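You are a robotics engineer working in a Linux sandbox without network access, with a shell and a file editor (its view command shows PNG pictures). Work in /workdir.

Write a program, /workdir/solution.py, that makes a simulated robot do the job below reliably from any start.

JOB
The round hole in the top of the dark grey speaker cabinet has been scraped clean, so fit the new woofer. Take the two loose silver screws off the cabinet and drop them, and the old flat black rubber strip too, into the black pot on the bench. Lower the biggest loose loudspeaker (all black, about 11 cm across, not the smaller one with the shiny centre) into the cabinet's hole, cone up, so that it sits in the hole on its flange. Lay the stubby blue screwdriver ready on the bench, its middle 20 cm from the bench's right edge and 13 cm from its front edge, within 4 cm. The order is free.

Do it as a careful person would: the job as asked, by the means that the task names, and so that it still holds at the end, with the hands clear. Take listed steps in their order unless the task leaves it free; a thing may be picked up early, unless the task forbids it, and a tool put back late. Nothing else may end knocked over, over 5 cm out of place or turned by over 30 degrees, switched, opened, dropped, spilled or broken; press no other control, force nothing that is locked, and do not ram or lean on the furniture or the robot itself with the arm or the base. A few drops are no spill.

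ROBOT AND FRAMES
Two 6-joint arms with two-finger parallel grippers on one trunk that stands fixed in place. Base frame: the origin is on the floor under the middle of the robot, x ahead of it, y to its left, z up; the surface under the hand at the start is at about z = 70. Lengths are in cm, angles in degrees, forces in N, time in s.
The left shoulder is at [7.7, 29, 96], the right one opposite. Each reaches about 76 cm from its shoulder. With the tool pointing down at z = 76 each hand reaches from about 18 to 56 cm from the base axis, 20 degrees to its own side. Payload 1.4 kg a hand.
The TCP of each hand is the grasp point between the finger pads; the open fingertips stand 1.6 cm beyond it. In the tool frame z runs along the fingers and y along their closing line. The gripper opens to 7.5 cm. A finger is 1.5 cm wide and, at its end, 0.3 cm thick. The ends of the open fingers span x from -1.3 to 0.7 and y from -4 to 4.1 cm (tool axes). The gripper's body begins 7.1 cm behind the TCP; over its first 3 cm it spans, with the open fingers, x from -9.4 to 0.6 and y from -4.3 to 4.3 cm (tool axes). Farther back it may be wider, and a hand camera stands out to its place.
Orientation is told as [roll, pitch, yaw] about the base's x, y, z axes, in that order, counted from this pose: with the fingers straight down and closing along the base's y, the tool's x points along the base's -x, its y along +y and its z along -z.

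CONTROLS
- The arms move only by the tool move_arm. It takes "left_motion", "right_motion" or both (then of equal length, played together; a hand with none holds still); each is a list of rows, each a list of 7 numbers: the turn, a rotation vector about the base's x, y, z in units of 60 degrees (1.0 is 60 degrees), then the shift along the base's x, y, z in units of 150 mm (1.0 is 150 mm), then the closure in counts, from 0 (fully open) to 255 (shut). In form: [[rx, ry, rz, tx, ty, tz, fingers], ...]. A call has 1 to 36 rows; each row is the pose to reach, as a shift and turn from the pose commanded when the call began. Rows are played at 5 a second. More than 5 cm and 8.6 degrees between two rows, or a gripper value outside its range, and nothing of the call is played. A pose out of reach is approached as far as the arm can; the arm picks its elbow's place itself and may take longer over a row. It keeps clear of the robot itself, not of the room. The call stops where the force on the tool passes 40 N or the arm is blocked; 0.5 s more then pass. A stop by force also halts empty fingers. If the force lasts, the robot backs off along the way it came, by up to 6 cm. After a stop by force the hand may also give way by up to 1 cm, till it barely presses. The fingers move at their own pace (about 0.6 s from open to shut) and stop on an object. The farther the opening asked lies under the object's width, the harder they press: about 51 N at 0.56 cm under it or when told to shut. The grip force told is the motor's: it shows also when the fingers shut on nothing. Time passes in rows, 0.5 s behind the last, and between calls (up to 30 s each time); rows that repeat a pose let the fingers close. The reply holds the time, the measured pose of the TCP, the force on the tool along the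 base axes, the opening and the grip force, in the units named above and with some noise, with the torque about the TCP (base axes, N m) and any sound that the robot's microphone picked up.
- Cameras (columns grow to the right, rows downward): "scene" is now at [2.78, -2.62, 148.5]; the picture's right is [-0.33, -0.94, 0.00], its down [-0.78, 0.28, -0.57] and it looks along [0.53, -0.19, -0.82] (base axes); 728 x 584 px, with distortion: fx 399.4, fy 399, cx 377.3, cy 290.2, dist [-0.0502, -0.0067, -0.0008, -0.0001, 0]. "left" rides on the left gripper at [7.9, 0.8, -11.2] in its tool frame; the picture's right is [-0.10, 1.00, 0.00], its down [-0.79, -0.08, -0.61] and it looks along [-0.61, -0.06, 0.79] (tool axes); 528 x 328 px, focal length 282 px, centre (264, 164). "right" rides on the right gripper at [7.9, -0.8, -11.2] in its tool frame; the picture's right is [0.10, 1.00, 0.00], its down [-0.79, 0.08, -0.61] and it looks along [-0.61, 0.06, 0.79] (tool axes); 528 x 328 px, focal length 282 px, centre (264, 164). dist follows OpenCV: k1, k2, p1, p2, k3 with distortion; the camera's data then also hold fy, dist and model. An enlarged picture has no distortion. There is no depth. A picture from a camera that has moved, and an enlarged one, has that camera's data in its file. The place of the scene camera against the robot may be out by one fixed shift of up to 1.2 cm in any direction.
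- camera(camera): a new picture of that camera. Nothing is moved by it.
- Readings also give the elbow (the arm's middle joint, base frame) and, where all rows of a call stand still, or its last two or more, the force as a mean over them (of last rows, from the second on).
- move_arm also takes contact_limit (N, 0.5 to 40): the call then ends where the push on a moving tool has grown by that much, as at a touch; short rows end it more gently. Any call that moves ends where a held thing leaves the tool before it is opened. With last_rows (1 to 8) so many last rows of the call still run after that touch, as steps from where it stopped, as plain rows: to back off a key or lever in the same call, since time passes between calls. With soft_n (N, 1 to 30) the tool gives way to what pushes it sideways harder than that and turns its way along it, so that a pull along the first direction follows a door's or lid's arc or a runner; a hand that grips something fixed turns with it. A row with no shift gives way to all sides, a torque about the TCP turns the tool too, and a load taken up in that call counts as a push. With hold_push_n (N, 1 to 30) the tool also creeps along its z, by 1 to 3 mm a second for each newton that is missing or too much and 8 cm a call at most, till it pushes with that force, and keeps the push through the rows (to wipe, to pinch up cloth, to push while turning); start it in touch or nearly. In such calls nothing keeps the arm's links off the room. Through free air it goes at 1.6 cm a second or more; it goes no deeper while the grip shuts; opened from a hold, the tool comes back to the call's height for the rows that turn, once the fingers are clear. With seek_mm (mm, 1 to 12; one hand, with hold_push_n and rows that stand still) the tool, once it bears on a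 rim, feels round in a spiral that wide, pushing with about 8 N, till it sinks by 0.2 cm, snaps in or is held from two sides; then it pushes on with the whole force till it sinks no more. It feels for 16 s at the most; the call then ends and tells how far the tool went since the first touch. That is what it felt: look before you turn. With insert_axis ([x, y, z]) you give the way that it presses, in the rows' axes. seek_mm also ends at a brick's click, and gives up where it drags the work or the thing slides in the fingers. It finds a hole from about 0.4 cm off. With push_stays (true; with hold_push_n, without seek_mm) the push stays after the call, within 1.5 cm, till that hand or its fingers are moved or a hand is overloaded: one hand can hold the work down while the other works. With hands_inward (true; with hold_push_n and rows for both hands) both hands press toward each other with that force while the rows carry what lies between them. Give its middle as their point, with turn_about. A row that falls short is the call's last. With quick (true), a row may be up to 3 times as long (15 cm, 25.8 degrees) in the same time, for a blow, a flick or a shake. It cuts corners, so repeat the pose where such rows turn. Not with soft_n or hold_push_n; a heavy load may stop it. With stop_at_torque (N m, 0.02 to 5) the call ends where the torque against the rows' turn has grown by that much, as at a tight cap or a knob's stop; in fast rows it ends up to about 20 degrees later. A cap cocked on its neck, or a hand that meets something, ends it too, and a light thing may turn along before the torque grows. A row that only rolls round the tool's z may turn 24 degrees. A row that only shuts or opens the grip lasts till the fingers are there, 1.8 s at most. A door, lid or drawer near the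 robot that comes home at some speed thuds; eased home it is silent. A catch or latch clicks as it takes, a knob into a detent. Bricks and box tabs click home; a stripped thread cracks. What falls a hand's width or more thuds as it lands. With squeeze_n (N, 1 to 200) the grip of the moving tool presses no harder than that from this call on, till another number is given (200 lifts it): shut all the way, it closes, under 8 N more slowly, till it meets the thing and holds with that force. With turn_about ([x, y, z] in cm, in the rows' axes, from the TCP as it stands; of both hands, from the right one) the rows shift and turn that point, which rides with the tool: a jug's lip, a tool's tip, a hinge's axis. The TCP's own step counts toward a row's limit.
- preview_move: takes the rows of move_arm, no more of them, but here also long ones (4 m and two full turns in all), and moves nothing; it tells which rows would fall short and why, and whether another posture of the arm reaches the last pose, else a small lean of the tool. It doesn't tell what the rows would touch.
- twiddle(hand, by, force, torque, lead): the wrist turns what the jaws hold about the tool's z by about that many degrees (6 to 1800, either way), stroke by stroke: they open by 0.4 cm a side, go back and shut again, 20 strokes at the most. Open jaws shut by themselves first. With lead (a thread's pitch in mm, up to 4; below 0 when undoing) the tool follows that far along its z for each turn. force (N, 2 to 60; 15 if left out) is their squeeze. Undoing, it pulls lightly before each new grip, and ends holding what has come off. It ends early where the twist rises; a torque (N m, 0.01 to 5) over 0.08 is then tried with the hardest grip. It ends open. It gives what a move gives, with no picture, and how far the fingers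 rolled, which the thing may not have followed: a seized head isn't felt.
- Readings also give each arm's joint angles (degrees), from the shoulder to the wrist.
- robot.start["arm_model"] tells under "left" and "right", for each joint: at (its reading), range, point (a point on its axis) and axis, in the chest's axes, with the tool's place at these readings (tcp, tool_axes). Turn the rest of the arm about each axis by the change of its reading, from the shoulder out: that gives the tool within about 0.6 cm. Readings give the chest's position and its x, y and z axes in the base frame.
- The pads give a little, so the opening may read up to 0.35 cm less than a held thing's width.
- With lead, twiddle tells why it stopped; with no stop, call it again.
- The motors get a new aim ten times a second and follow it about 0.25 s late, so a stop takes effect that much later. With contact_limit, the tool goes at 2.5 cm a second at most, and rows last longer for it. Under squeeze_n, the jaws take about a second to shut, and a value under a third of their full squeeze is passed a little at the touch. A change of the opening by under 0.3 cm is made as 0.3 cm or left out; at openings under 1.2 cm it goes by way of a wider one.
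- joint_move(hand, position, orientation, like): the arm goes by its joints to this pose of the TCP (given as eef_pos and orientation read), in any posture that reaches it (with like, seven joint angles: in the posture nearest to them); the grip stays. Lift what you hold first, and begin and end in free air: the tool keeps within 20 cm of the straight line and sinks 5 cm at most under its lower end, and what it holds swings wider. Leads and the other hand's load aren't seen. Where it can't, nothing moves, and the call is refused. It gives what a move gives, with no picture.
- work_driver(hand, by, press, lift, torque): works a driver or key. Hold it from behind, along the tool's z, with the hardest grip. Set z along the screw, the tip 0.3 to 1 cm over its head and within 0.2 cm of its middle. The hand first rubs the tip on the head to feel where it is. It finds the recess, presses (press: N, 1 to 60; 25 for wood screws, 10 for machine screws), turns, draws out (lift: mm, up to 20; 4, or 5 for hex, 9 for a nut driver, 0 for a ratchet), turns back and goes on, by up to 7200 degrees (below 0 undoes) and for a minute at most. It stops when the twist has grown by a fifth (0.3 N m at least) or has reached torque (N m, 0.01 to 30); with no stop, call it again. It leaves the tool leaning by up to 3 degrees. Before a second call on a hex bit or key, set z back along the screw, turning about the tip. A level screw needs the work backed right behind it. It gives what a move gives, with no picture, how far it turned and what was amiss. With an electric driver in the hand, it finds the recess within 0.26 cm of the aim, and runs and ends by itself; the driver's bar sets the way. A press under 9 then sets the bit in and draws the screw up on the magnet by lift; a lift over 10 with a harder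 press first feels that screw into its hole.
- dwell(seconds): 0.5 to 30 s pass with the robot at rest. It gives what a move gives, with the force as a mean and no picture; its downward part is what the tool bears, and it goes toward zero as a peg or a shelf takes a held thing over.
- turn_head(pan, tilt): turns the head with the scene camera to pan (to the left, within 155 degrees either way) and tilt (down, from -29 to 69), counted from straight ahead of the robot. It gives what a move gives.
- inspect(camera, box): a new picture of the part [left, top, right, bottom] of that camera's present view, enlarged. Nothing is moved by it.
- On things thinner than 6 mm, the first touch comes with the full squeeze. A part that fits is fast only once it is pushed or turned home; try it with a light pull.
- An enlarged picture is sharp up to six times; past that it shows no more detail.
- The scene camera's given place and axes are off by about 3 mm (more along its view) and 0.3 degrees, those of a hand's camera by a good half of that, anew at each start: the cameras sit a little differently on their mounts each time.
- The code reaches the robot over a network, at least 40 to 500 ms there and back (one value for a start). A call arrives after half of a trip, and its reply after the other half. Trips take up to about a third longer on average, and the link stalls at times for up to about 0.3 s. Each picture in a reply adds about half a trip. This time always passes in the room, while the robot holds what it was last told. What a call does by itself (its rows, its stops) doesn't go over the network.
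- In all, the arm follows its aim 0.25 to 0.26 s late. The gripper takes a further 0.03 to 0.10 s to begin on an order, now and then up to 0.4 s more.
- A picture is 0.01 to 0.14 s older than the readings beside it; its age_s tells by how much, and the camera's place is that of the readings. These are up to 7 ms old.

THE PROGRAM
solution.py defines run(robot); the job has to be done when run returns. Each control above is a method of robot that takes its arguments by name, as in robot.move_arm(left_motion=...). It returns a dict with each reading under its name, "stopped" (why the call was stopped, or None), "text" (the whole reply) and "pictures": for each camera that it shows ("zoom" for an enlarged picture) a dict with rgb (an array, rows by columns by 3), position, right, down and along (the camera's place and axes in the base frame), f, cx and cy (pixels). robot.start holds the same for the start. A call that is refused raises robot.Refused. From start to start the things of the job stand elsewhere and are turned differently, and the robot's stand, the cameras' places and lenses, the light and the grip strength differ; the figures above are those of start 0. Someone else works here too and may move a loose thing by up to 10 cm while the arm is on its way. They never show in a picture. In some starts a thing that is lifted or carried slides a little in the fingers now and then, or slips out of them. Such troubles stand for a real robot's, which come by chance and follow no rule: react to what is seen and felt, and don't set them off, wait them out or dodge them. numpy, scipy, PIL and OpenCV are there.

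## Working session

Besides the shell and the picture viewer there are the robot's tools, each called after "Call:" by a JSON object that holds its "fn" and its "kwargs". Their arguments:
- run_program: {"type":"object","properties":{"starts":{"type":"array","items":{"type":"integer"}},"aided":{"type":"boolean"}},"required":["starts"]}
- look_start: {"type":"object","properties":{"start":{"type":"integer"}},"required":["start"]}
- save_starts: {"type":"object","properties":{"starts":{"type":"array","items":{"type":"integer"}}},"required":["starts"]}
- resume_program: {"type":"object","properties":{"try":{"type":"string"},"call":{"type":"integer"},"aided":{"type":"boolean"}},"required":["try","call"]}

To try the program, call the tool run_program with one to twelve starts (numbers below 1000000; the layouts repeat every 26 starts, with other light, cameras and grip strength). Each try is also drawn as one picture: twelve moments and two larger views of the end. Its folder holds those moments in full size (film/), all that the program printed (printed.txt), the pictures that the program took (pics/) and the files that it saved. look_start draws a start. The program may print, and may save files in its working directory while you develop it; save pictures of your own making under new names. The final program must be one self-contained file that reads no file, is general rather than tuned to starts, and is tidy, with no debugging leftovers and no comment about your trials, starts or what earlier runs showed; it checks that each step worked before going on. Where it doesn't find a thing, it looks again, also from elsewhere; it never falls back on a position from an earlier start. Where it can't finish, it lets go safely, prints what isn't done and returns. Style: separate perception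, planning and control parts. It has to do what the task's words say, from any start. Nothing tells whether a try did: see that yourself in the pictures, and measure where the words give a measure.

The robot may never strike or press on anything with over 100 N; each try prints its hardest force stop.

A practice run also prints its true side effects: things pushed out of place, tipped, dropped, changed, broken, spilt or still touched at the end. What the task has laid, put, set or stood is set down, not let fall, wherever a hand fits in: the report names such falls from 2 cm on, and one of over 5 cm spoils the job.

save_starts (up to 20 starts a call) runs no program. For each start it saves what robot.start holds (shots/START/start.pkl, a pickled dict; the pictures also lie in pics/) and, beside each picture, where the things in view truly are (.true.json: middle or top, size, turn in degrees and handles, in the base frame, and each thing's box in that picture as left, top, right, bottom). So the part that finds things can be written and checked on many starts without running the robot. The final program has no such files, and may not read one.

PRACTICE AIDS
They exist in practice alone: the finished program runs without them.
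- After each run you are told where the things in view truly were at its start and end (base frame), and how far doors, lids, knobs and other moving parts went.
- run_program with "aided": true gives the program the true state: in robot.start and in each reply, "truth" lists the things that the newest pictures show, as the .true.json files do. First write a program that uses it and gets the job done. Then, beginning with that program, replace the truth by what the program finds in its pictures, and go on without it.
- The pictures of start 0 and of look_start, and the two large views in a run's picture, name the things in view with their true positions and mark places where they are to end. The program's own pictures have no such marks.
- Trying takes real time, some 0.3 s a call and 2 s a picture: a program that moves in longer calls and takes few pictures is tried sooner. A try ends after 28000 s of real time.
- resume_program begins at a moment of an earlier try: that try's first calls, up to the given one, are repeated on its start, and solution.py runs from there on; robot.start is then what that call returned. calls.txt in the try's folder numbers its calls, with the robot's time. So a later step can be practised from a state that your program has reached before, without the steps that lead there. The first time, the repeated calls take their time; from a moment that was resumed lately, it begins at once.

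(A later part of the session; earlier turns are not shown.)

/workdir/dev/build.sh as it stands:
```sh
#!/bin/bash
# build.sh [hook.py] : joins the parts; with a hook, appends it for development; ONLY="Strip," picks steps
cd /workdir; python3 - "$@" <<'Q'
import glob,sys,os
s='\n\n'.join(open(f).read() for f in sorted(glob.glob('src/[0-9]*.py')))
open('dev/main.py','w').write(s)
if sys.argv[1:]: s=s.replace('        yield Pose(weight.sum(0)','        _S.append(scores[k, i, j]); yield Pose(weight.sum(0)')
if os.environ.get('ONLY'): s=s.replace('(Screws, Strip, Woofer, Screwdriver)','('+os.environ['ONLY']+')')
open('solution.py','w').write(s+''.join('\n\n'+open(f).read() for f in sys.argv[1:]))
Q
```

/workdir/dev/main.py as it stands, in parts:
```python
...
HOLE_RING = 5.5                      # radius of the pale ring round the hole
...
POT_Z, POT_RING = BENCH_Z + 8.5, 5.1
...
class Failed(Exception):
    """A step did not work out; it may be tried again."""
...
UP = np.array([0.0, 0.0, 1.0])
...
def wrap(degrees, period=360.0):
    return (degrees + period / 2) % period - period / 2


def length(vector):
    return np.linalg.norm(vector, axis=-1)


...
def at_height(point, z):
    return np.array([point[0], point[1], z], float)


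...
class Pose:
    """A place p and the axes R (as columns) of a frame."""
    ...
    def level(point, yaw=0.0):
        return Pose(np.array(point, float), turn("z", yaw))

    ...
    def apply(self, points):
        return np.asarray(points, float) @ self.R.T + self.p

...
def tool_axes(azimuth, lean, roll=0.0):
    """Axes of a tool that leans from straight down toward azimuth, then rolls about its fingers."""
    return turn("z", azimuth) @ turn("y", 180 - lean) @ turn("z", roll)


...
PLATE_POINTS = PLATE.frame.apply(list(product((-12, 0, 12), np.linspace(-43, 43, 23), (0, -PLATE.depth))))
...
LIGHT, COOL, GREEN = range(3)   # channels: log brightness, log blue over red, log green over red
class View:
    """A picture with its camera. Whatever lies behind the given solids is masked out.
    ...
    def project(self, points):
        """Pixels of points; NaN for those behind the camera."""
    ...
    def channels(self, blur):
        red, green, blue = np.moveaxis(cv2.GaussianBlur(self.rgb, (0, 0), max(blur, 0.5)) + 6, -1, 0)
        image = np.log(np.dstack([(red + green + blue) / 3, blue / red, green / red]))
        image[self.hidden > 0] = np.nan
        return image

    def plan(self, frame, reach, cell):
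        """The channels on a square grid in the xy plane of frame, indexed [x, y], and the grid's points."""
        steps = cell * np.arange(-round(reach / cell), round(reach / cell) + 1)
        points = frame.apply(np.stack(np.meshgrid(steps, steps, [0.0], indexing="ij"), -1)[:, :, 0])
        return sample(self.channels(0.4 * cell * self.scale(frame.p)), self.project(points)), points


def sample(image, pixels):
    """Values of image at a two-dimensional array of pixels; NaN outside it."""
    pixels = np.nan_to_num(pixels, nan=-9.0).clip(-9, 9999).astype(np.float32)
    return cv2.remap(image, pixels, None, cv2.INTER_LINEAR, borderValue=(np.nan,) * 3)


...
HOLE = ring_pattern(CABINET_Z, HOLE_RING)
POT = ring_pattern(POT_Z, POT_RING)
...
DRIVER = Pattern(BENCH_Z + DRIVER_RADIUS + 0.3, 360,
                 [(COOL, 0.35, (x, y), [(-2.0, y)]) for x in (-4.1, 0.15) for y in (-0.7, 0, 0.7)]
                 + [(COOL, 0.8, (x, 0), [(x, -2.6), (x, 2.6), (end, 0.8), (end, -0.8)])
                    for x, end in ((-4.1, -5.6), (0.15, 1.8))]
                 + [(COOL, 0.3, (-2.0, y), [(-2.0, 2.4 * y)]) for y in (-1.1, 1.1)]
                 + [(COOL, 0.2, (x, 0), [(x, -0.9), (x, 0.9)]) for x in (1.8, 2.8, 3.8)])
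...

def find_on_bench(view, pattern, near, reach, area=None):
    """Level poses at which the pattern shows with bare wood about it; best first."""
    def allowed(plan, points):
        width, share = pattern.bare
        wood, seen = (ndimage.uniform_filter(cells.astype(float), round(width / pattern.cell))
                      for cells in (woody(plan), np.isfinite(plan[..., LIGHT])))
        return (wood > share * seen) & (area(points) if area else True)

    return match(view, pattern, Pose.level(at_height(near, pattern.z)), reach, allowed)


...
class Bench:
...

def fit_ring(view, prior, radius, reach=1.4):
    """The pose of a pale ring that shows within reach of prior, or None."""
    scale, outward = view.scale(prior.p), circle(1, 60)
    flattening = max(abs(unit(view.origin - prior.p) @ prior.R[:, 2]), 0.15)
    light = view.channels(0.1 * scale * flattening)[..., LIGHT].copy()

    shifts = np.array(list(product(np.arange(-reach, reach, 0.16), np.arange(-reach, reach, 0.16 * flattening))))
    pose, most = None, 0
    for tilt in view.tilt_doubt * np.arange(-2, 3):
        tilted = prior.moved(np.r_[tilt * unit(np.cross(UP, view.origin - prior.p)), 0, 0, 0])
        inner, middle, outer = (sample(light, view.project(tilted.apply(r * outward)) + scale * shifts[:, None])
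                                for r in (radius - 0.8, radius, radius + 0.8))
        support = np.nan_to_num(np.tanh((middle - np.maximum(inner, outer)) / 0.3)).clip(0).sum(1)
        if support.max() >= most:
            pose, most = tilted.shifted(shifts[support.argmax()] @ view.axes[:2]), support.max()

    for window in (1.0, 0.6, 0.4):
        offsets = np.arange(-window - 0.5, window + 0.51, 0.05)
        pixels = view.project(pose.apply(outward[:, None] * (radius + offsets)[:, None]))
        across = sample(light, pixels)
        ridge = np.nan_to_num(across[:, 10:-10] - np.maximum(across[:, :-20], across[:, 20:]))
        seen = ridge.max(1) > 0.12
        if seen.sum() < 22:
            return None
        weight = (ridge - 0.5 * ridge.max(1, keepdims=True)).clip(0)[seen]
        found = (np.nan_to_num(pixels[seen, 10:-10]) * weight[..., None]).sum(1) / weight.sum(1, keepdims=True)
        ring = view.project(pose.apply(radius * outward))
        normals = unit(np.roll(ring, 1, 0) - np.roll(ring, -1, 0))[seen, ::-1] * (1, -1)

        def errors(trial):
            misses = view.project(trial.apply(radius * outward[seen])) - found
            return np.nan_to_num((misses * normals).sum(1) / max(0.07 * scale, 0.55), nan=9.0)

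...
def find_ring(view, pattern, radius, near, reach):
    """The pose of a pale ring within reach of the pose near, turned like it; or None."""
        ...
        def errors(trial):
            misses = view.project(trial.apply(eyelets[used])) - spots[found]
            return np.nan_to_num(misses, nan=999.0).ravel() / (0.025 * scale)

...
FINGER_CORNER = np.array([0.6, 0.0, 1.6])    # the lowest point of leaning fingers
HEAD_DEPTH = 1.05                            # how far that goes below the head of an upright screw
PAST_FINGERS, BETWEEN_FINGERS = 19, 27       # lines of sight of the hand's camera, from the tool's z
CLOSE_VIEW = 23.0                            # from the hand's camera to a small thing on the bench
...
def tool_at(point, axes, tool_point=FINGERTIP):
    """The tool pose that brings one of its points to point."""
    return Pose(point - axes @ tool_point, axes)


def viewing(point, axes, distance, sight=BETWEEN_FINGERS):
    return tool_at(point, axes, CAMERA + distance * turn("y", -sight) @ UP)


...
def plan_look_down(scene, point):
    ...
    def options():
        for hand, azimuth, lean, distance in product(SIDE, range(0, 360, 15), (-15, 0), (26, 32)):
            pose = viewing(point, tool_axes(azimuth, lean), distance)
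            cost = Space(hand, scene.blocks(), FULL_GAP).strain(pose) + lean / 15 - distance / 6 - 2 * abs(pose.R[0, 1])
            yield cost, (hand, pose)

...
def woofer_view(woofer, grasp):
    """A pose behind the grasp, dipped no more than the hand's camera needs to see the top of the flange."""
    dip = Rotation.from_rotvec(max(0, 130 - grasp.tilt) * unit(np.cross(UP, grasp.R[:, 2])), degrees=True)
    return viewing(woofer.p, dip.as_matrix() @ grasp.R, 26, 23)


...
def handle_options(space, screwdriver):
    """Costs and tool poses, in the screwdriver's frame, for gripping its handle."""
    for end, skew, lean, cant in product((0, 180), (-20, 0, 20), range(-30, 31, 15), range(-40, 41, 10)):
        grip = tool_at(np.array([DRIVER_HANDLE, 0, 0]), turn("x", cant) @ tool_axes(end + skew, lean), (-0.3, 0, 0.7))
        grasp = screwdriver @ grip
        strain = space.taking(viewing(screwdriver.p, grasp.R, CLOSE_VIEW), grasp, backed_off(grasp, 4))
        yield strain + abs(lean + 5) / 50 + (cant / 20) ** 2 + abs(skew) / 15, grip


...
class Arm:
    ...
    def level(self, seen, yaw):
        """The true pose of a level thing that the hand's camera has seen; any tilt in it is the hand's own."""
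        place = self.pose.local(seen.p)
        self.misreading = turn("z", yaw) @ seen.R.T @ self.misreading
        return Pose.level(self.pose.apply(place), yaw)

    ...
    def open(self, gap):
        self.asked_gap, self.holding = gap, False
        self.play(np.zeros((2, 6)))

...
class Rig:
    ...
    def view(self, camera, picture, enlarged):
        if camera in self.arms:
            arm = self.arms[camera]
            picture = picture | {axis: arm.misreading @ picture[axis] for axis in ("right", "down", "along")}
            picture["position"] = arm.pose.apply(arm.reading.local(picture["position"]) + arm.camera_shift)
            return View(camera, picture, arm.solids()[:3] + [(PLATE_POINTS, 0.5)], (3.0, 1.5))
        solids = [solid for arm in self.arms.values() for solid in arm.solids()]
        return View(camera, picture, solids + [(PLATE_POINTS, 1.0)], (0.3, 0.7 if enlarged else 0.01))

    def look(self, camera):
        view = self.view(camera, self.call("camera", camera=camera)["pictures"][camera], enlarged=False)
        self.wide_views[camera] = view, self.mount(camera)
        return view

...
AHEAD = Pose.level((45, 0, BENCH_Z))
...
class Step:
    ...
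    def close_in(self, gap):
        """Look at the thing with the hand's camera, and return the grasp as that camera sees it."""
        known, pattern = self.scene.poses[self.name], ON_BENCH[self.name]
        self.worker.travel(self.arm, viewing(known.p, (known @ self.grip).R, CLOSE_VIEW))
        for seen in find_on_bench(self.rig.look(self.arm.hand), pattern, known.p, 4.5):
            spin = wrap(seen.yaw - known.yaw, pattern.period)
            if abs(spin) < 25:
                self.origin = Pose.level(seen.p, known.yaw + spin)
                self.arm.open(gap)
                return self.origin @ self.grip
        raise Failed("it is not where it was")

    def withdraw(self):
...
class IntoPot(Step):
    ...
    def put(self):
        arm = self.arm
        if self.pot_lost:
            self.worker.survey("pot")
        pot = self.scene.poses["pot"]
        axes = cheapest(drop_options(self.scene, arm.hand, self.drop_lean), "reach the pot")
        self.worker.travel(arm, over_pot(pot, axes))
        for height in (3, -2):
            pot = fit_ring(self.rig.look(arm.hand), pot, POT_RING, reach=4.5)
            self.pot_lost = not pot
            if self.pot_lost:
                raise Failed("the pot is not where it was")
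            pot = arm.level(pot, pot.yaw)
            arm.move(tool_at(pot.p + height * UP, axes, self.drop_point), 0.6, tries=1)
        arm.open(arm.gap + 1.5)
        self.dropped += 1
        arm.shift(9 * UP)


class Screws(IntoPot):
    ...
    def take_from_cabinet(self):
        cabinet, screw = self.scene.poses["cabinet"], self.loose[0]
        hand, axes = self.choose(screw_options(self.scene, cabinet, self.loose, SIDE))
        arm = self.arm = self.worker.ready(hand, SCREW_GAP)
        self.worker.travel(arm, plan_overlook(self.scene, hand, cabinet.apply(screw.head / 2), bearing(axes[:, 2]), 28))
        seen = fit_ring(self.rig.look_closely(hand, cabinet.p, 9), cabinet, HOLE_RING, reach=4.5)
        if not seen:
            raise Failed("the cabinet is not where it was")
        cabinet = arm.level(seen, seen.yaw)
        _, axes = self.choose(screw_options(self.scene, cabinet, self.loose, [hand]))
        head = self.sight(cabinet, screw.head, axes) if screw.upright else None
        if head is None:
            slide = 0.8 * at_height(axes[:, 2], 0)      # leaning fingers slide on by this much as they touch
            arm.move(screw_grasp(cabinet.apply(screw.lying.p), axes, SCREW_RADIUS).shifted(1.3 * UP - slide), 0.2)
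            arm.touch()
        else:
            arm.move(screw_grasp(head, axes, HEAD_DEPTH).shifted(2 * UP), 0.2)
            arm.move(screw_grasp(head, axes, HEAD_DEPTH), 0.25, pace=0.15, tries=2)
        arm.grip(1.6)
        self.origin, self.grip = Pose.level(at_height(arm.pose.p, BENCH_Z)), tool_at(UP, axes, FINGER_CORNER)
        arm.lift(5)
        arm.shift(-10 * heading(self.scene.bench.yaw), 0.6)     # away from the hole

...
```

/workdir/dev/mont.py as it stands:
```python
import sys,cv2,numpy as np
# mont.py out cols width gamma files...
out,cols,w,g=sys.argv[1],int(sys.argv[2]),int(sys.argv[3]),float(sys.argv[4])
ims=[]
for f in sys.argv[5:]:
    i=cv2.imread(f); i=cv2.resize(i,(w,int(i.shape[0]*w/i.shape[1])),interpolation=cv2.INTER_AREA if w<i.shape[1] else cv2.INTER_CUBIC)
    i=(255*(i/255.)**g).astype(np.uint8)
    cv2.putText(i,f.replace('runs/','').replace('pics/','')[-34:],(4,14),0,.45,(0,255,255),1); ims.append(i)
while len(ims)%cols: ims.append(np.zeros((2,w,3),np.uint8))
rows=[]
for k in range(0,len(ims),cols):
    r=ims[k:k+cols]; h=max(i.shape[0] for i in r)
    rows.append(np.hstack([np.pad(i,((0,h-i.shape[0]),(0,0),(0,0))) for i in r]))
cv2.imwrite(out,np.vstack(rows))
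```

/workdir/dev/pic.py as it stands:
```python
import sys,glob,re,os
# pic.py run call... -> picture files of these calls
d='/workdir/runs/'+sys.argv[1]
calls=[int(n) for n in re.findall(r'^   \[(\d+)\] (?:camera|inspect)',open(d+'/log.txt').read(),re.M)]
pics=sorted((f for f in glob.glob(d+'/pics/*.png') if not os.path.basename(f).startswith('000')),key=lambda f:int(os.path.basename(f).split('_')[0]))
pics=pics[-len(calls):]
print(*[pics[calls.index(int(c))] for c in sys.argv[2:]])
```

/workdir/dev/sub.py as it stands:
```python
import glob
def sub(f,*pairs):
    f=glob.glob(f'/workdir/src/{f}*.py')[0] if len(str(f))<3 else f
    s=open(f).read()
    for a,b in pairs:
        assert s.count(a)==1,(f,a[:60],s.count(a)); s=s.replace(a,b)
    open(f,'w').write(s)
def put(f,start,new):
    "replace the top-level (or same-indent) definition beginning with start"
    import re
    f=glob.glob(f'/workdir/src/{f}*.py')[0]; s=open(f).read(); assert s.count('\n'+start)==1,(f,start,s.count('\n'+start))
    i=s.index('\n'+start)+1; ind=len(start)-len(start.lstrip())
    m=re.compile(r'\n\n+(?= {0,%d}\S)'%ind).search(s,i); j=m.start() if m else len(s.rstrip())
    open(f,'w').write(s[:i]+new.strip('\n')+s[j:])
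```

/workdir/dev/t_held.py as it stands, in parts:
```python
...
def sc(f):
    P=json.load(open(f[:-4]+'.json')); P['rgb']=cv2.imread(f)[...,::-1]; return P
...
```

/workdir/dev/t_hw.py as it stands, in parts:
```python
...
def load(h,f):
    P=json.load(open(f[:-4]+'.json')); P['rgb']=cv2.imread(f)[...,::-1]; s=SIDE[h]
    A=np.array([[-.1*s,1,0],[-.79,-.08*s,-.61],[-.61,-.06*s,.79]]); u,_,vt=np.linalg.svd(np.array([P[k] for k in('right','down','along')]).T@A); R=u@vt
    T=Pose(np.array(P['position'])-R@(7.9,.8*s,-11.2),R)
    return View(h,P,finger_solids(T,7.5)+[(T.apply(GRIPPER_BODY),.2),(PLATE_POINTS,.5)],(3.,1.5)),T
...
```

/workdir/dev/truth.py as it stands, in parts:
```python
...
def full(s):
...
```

View /tmp/h.png

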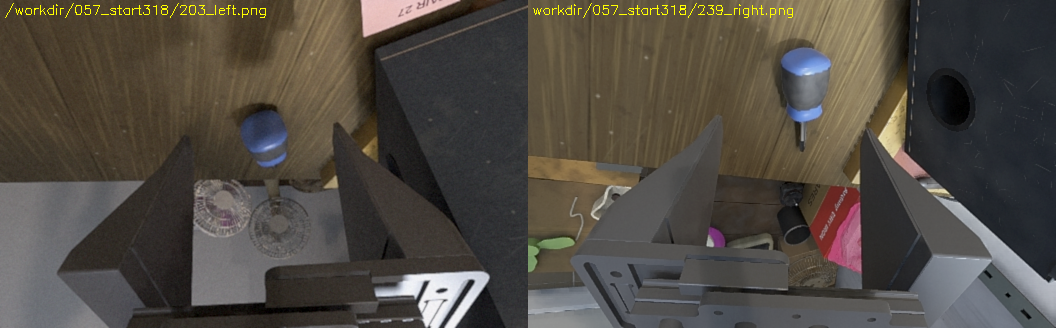

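```bash
cd /workdir; python3 - <<'Q'
import glob,re,numpy as np
o=[]
for d in sorted(glob.glob('runs/0[3-5]*/log.txt')):
    L=open(d).read()
    for m in re.finditer(r'Screwdriver.take\n.*plan reach it \(\S+ \(\w+ <\[(.*?)\] y(\S+) t(\S+)>(?:.*\n){1,7}?.*find_on_bench DRIVER.*\[([0-9. ]*)\]\n',L):
        p=np.array(m[1].split(),float); y=float(m[2]); s=(m[4].split() or [0])[0]
        if float(s)<.92: o.append(f'{d[5:8]}/{d[14:17]} dx{(p[0]+2.4)*np.sign(np.cos(np.radians(y))):.1f} t{m[3]} {s}')
print(o)
for d in sorted(glob.glob('runs/05[27]*/log.txt')):
    L=open(d).read()
    for m in re.finditer(r'Strip.take the fingers shut.*\n(?:.*\n)*?.*TRUE black rubber strip (.*)',L): print(d[5:17],m[1])
Q
cat > dev/t_ring.py <<'Q'
import sys,pickle; sys.path.insert(0,'/workdir/dev')
from t_hw import *
from multiprocessing import Pool
def cs():
  for d in sorted(glob.glob('/workdir/runs/0[4-9]*')):
    if not os.path.exists(d+'/log.txt'): continue
    L=open(d+'/log.txt').read()
    M=re.findall(r'\[(\d+)\] (inspect|camera) (left|right)\n(?: +TRUE.*\n)* +fit_ring \(\w+ <\[(.*?)\] y(\S+) t0.0> (5\.[15])0\) -> (.)',L)
    if not M: continue
    F=subprocess.check_output(['python3','/workdir/dev/pic.py',d.split('/')[-1]]+[m[0] for m in M],text=True).split()
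    if len(F)==len(M):
      for (n,k,h,p,y,r,ok),f in zip(M,F): yield d[-12:]+':'+n,k,h,f,Pose.level(np.array(p.split(),float),float(y)),float(r)
def one(c):
    name,k,h,f,prior,r=c; v,T=load(h,f); rec=[]; fp=main.fit_pose
    v.hidden[:]=0
    def fit(prior,errors,doubts,guess): x=fp(prior,errors,doubts,guess); rec.append(errors(x)); return x
    main.fit_pose=fit; w=fit_ring(v,prior,r,4.5); main.fit_pose=fp
    return name,(k,r),w,((abs(rec[-1])<1.3).sum(),len(rec[-1])) if rec else (0,0)
if __name__=='__main__':
    if not os.path.exists('/tmp/ring.pkl'): pickle.dump([c for i,c in enumerate(cs()) if i%3==0 or '329' in c[0] or '317' in c[0]],open('/tmp/ring.pkl','wb'))
    R=Pool().map(one,pickle.load(open('/tmp/ring.pkl','rb'))); pickle.dump(R,open(f'/tmp/ring_{sys.argv[1]}.pkl','wb')); O=pickle.load(open('/tmp/ring_old.pkl','rb'))
    for kind in sorted({r[1] for r in R}):
        S=[r for r in R if r[1]==kind]; d=sorted([(round(float(length(r[2].p-o[2].p)),2),r[0]) for r,o in zip(R,O) if r[1]==kind and r[2] and o[2]])
        print(kind,len(S),'none',[r[0] for r in S if not r[2]],'inl',np.percentile([r[3][0] for r in S],[2,10,50]),'share',np.percentile([r[3][0]/max(r[3][1],1) for r in S],[2,10]),'moved',d[len(d)//2][0],d[-2:])
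Q
time python3 dev/t_ring.py old
```

```text
['032/117 dx0.5 t165.0 0.71', '040/142 dx0.5 t165.0 0.71', '040/143 dx0.5 t165.0 0.73', '042/147 dx0.5 t165.0 0.91', '042/149 dx0.5 t165.0 0.75', '042/152 dx0.5 t165.0 0.68', '042/153 dx0.5 t165.0 0.65', '046/175 dx0.3 t170.0 0.83', '046/177 dx0.3 t170.0 0.91', '049/179 dx0.5 t165.0 0.72', '049/182 dx0.5 t165.0 0.64', '049/186 dx0.3 t170.0 0.87', '049/186 dx0.3 t180.0 0.86', '052/312 dx0.5 t165.0 0.72', '052/316 dx0.3 t170.0 0.91', '052/320 dx0.5 t165.0 0.91', '052/321 dx0.5 t165.0 0.91', '057/318 dx0.6 t148.5 0.72', '057/318 dx0.6 t148.5 0.72', '057/318 dx0.6 t148.5 0.71', '057/324 dx0.5 t165.0 0.66', '057/325 dx0.5 t165.0 0.75', '057/327 dx0.3 t170.0 0.89', '057/328 dx0.5 t165.0 0.71', '057/333 dx0.3 t170.0 0.9', '057/334 dx0.5 t165.0 0.69']
052_start318 [28.8, 13.0, 70.1] -57.0 0
057_start318 [28.6, 13.0, 70.1] -57.0 0
057_start327 [33.9, 7.2, 70.1] 109.0 0
057_start334 [33.4, 26.6, 70.1] -161.0 0
('camera', 5.1) 152 none ['052_start318:120', '057_start318:104', '057_start329:67', '057_start329:76', '057_start329:85'] inl [25. 34. 42.] share [0.76 0.83] moved 0.0 [(0.0, '057_start333:81'), (0.0, '057_start334:66')]
('camera', 5.5) 42 none ['046_start172:45', '046_start210:16', '050_start236:42', '052_start322:46', '057_start324:44'] inl [22.14 30.2  49.  ] share [0.55 0.69] moved 0.0 [(0.0, '057_start333:42'), (0.0, '057_start334:15')]
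('inspect', 5.5) 76 none ['044_start152:56', '052_start317:42', '052_start317:54', '057_start329:280'] inl [17.5 42.5 49.5] share [0.54 0.84] moved 0.0 [(0.0, '057_start332:13'), (0.0, '057_start334:46')]
real	0m59.865s
user	1m33.075s
sys	0m10.363s
```

```bash
cd /workdir; python3 - <<'Q'
import sys; sys.path.insert(0,'dev')
from sub import *
sub('2',('def fit_ring(view','''def rim_likeness(inner, middle, outer):
    """By how much places are paler than the dark within, and paler or of another hue than what is without."""
    within, without = middle - inner, middle - outer
    return np.nan_to_num(np.minimum(within[..., LIGHT], np.maximum(without[..., LIGHT], abs(without[..., COOL]))))


def fit_ring(view'''),
('light = view.channels(0.1 * scale * flattening)[..., LIGHT].copy()','image = view.channels(0.1 * scale * flattening)'),
('''        inner, middle, outer = (sample(light, view.project(tilted.apply(r * outward)) + scale * shifts[:, None])
                                for r in (radius - 0.8, radius, radius + 0.8))
        support = np.nan_to_num(np.tanh((middle - np.maximum(inner, outer)) / 0.3)).clip(0).sum(1)
''','''        across = (sample(image, view.project(tilted.apply(r * outward)) + scale * shifts[:, None])
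                  for r in (radius - 0.8, radius, radius + 0.8))
        support = np.tanh(rim_likeness(*across) / 0.3).clip(0).sum(1)
'''),
('''        across = sample(light, pixels)
        ridge = np.nan_to_num(across[:, 10:-10] - np.maximum(across[:, :-20], across[:, 20:]))
''','''        across = sample(image, pixels)
        ridge = rim_likeness(across[:, :-20], across[:, 10:-10], across[:, 20:])
'''))
Q
bash dev/build.sh dev/hook.py; time python3 dev/t_ring.py new; python3 - <<'Q'
import sys,pickle,os; sys.path.insert(0,'/workdir/dev')
from main import *
C={c[0]:c for c in pickle.load(open('/tmp/ring.pkl','rb'))}; R=pickle.load(open('/tmp/ring_new.pkl','rb'))
N=[r for r in R if not r[2]][:9]; print([(r[0],r[3]) for r in N]); os.system('python3 dev/mont.py /tmp/h.png 3 400 0.8 '+' '.join(C[r[0]][3] for r in N))
Q
```

```text
('camera', 5.1) 152 none ['052_start318:120', '057_start318:104'] inl [39.04 46.   52.5 ] share [0.86 0.91] moved 0.15 [(0.47, '052_start319:131'), (0.84, '057_start329:37')]
('camera', 5.5) 42 none ['046_start210:16'] inl [22.96 34.5  49.  ] share [0.59 0.76] moved 0.19 [(0.87, '052_start314:45'), (1.53, '046_start184:48')]
('inspect', 5.5) 76 none ['040_start144:13', '040_start144:43', '052_start317:42', '057_start318:13', '057_start329:280'] inl [34.5 39.5 49. ] share [0.59 0.73] moved 0.19 [(0.96, '052_start315:41'), (1.19, '050_start191:43')]
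[('040_start144:13', (np.int64(36), 60)), ('040_start144:43', (np.int64(35), 59)), ('046_start210:16', (0, 0)), ('052_start317:42', (np.int64(34), 58)), ('052_start318:120', (np.int64(25), 29)), ('057_start318:13', (np.int64(36), 55)), ('057_start318:104', (np.int64(22), 24)), ('057_start329:280', (np.int64(12), 28))]
real	1m0.073s
user	1m41.950s
sys	0m12.228s
```

View /tmp/h.png

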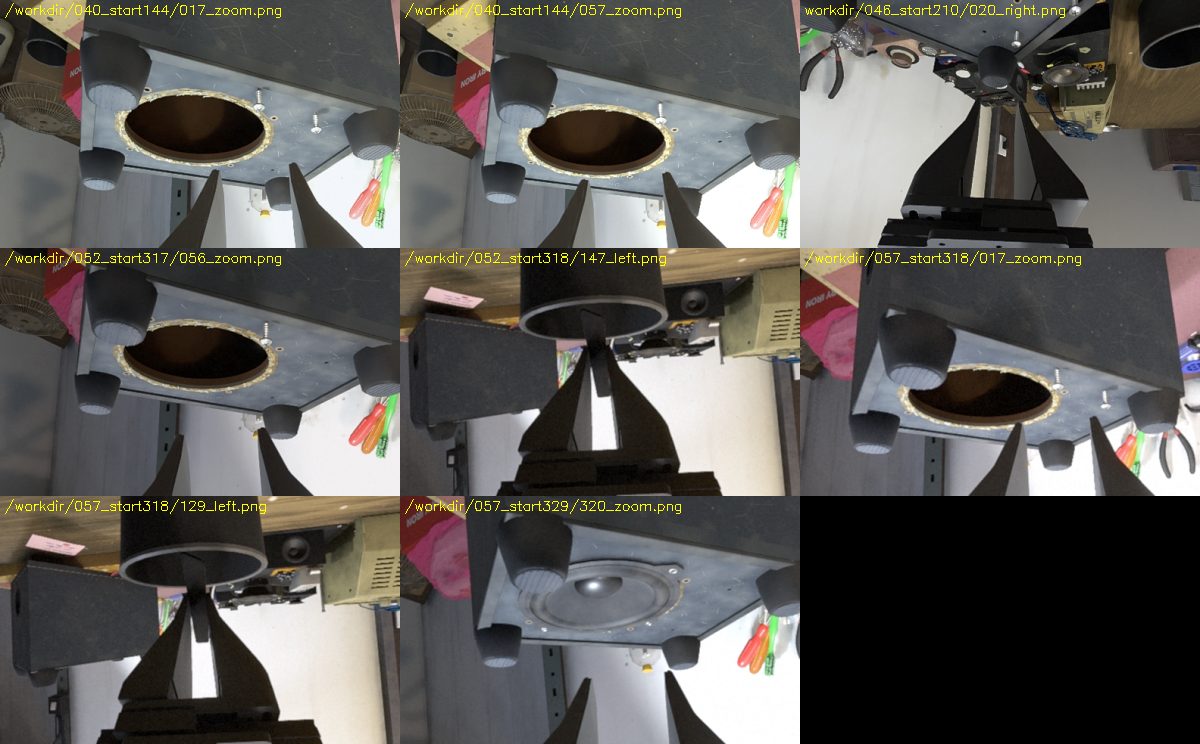

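```bash
cd /workdir; python3 - <<'Q'
import sys; sys.path.insert(0,'dev')
from sub import *
sub('2',('abs(without[..., COOL])','without[..., COOL]'),('paler or of another hue than','paler or cooler than'),
('def find_on_bench(view, pattern, near, reach, area=None):','def find_on_bench(view, pattern, near, reach, area=None, yaws=None):'),
('Pose.level(at_height(near, pattern.z)), reach, allowed)','Pose.level(at_height(near, pattern.z)), reach, allowed, yaws=yaws)'))
sub('6',('''        arm = self.arm
        if self.pot_lost:
''','''        arm, confirmed = self.arm, self.pot_lost
        if self.pot_lost:
'''),('''            pot = fit_ring(self.rig.look(arm.hand), pot, POT_RING, reach=4.5)
            self.pot_lost = not pot
            if self.pot_lost:
                raise Failed("the pot is not where it was")
            pot = arm.level(pot, pot.yaw)
''','''            seen = fit_ring(self.rig.look(arm.hand), pot, POT_RING, reach=4.5)
            if seen:
                pot, confirmed = arm.level(seen, seen.yaw), True
            self.pot_lost = not confirmed
            if self.pot_lost:
                raise Failed("the pot is not where it was")
'''),('tool_at(UP, axes, FINGER_CORNER)','tool_at(UP, tool_axes(0, 10))'),
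('''        for seen in find_on_bench(self.rig.look(self.arm.hand), pattern, known.p, 4.5):
            spin = wrap(seen.yaw - known.yaw, pattern.period)
            if abs(spin) < 25:
                self.origin = Pose.level(seen.p, known.yaw + spin)
                self.arm.open(gap)
                return self.origin @ self.grip
        raise Failed("it is not where it was")
''','''        yaws = known.yaw + np.linspace(-22.5, 22.5, 7)
        self.origin = next(find_on_bench(self.rig.look(self.arm.hand), pattern, known.p, 4.5, yaws=yaws), None)
        if not self.origin:
            raise Failed("it is not where it was")
        self.arm.open(gap)
        return self.origin @ self.grip
'''))
sub('3',('yield strain + abs(lean + 5) / 50 + (cant','yield strain + ((lean + 5) / 25) ** 2 + (cant'))
Q
bash dev/build.sh dev/hook.py; python3 dev/t_ring.py new; python3 - <<'Q'
import sys,pickle,os; sys.path.insert(0,'/workdir/dev')
from t_hw import *
R=pickle.load(open('/tmp/ring_new.pkl','rb')); print([(r[0],*map(int,r[3])) for r in R if not r[2]])
# driver close views: per-probe scores
rows=[]
for d in sorted(glob.glob('runs/0[4-5]*/log.txt')):
    L=open(d).read()
    for m in re.finditer(r'Screwdriver.take\n(?:.*\n){1,7}?.*\[(\d+)\] camera (\w+)\n.*find_on_bench DRIVER -> \d \(<\[(.*?)\] y(\S+).*\[([0-9. ]*)\]\n',L):
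        if float(m[5].split()[0])<.8:
            f=subprocess.check_output(['python3','dev/pic.py',d.split('/')[1],m[1]],text=True).strip(); v,T=load(m[2],f)
            P=Pose.level(np.array(m[3].split(),float),float(m[4]))
            if '318' in d: P=Pose.level((54.3,-9,71.95),-63)
            pl,_=v.plan(P,8,.08); rows.append((np.nan_to_num(pl[...,COOL])*110+110).clip(0,255).astype(np.uint8)[:,50:150])
            if '318' in d: print([(p.p,p.yaw) for p in find_on_bench(v,DRIVER,P.p,4.5,yaws=-65+np.linspace(-22.5,22.5,7))])
cv2.imwrite('/tmp/h.png',np.hstack(rows))
Q
```

```text
('camera', 5.1) 152 none ['052_start318:120', '057_start318:104'] inl [39.04 46.   52.  ] share [0.87 0.91] moved 0.15 [(0.47, '052_start319:131'), (0.84, '057_start329:37')]
('camera', 5.5) 42 none ['046_start172:45', '046_start210:16', '050_start236:42', '052_start322:46', '057_start324:44'] inl [22.96 30.1  48.  ] share [0.52 0.7 ] moved 0.01 [(1.03, '046_start170:15'), (1.64, '052_start317:15')]
('inspect', 5.5) 76 none ['042_start154:107', '044_start152:56', '057_start329:280'] inl [26.5 42.5 49. ] share [0.73 0.82] moved 0.02 [(0.27, '052_start318:13'), (0.51, '057_start318:13')]
[('042_start154:107', 27, 39), ('044_start152:56', 26, 40), ('046_start172:45', 28, 41), ('046_start210:16', 0, 0), ('050_start236:42', 32, 48), ('052_start318:120', 21, 23), ('052_start322:46', 34, 54), ('057_start318:104', 22, 24), ('057_start324:44', 34, 49), ('057_start329:280', 19, 24)]
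[]
[]
[]
```

View /tmp/h.png

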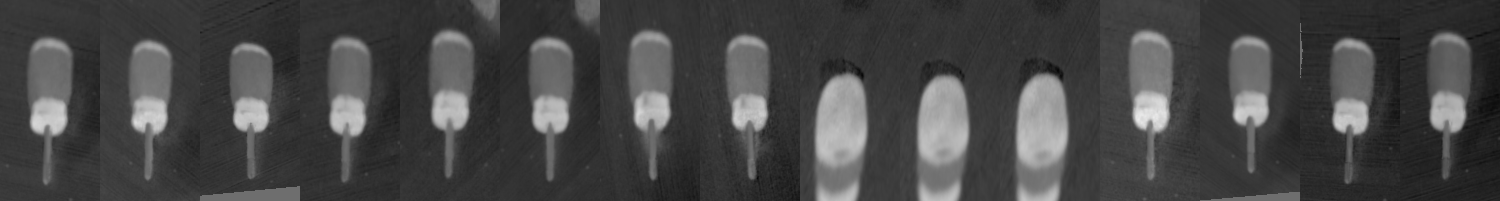

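```bash
cd /workdir; python3 - <<'Q'
import sys; sys.path.insert(0,'dev')
from sub import *
sub('3',('''PAST_FINGERS, BETWEEN_FINGERS = 19, 27       # lines of sight of the hand's camera, from the tool's z''','''PAST_FINGERS, AT_FINGERTIPS, BETWEEN_FINGERS = 19, 23, 27    # lines of sight of the hand's camera, from the tool's z'''),
('distance, sight=BETWEEN_FINGERS)','distance, sight=AT_FINGERTIPS)'),('tool_axes(azimuth, lean), distance)\n','tool_axes(azimuth, lean), distance, BETWEEN_FINGERS)\n'),('@ grasp.R, 26, 23)','@ grasp.R, 26)'))
Q
bash dev/build.sh dev/hook.py; cat dev/t_all.py | cut -c1-220; ls shots | wc -l; ls dev
```

```text
import os,sys; os.environ['OMP_NUM_THREADS']='1'; sys.path.insert(0,'/workdir/dev')
from t_s import *
from multiprocessing import Pool
def f(s):
    if not full(s)['pot']: return ''
    F,sc=scene_of(s); b=lambda o:min(o,key=lambda x:x[0],default=(np.inf,'-'))
    C=sc.poses['cabinet']; S=[Screw(None,C.local(at_height(p,88.2)),True) for p in F['screws']]
    r=[b(screw_options(sc,C,S[::-1],SIDE)),b(pinching_options(sc,Pose.level(*F['strip']),(-2,0,2))),b(woofer_options(sc,sc.poses['woofer']))]
    del sc.poses['woofer']; r.append(b(screwdriver_options(sc,sc.poses['screwdriver'],F['goal'])))
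    w=r[2][1]
    return f'{s}:'+' '.join(f'{w[0][0]}{c:.0f}' for c,w in r)+(f' W{180-w[1].tilt:.0f}/{w[2]}' if len(w)>1 else '')
if __name__=='__main__': print(' | '.join(Pool().map(f,range(26))))
26
__pycache__
bak_src_1329
build.sh
ds.py
gp.py
gp2.py
held.py
hook.py
kin0.py
lg.sh
lib.py
main.py
mont.py
pic.py
r_data.py
r_sag.py
r_woofer.py
rep.py
ringfit.py
sl.sh
sub.py
t_all.py
t_bs.py
t_cam.py
t_cam2.py
t_depth.py
t_edge.py
t_find.py
t_g.py
t_held.py
t_held2.py
t_held3.py
t_held4.py
t_held5.py
t_hw.py
t_ly.py
t_ly2.py
t_mv.py
t_plan.py
t_ring.py
t_s.py
t_sc.py
t_scene.py
t_w.py
t_why.py
truth.py
wgap.py
why.py
wslip.py
wslip2.py
x1.py
x10.py
x11.py
x2.py
x3.py
x4.py
x5.py
x6.py
x7.py
x8.py
x9.py
```

```bash
cd /workdir; timeout 500 python3 dev/t_all.py; cat > dev/t_rs.py <<'Q'
import sys; sys.path.insert(0,'/workdir/dev')
from t_held import *
from truth import full
def f(d):
    s=int(d.split('start')[1]); F=full(s); L=open(d+'/log.txt').read(); n=re.search(r'\[(\d+)\] camera scene',L)
    if not n or int(n[1])>8: return
    p=subprocess.check_output(['python3','/workdir/dev/pic.py',d.split('/')[-1],n[1]],text=True).strip()
    if not p.endswith('scene.png'): return
    v=View('scene',sc(p),[(PLATE_POINTS,1.)],(.3,.01)); a=find_ring(v,POT,POT_RING,AHEAD,60); b=find_ring(v,HOLE,HOLE_RING,AHEAD,60)
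    return d[-12:], (length(a.p[:2]-F['pot'][0][:2]) if F['pot'] else 0) if a else 99, length((b.p-F['hole'])[:2]) if b else 99
if __name__=='__main__':
    R=[r for r in Pool().map(f,[d[:-8] for d in sorted(glob.glob('/workdir/runs/0[4-9]*/log.txt'))]) if r]; print(len(R),[r for r in R if max(r[1:])>2])
Q
timeout 400 python3 dev/t_rs.py
```

```text
0:l7 l7 l11 r4 W55/30 | 1:l6 l7 l7 r4 W65/0 | 2:r7 r6 r21 r9 W40/50 | 3:l7 l7 l5 r4 W70/10 | 4:l8 l6 l10 r4 W55/10 | 5:l8 l6 l6 r4 W70/-10 | 6:l7 l11 l8 r4 W75/-30 | 7:l6 l14 l11 r4 W55/20 | 8:l8 l6 l5 r4 W70/0 | 9:l7 l7 l11 r4 W70/-40 | 10:l9 l6 l8 r4 W65/20 | 11:l8 l9 l8 r4 W70/30 | 12:l9 l7 r7 r4 W70/20 | 13:l9 l6 l8 r4 W65/-10 | 14:l7 l6 l8 r4 W70/30 | 15:l8 l7 l8 r4 W60/-20 | 16:l7 l8 r12 r4 W55/20 | 17:l8 l8 l11 r4 W75/40 | 18:l8 l7 l5 r4 W70/0 | 19:l8 l8 l10 r4 W50/0 | 20:l7 l8 l7 r4 W60/0 | 21:l7 l6 l6 r4 W70/-10 |  | 23:l7 l6 l12 r4 W60/40 | 24:l8 l6 l9 r4 W55/0 | 25:l7 l6 l9 r4 W55/0
98 [('042_start152', 0, np.float64(2.7504273961858274)), ('044_start152', 0, np.float64(2.758745476086211)), ('045_start152', 0, np.float64(2.758745476086211)), ('049_start189', np.float64(1.9842913378865346), np.float64(2.1285565549637315)), ('052_start314', np.float64(2.018144435292354), np.float64(2.4591118324846097))]
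```

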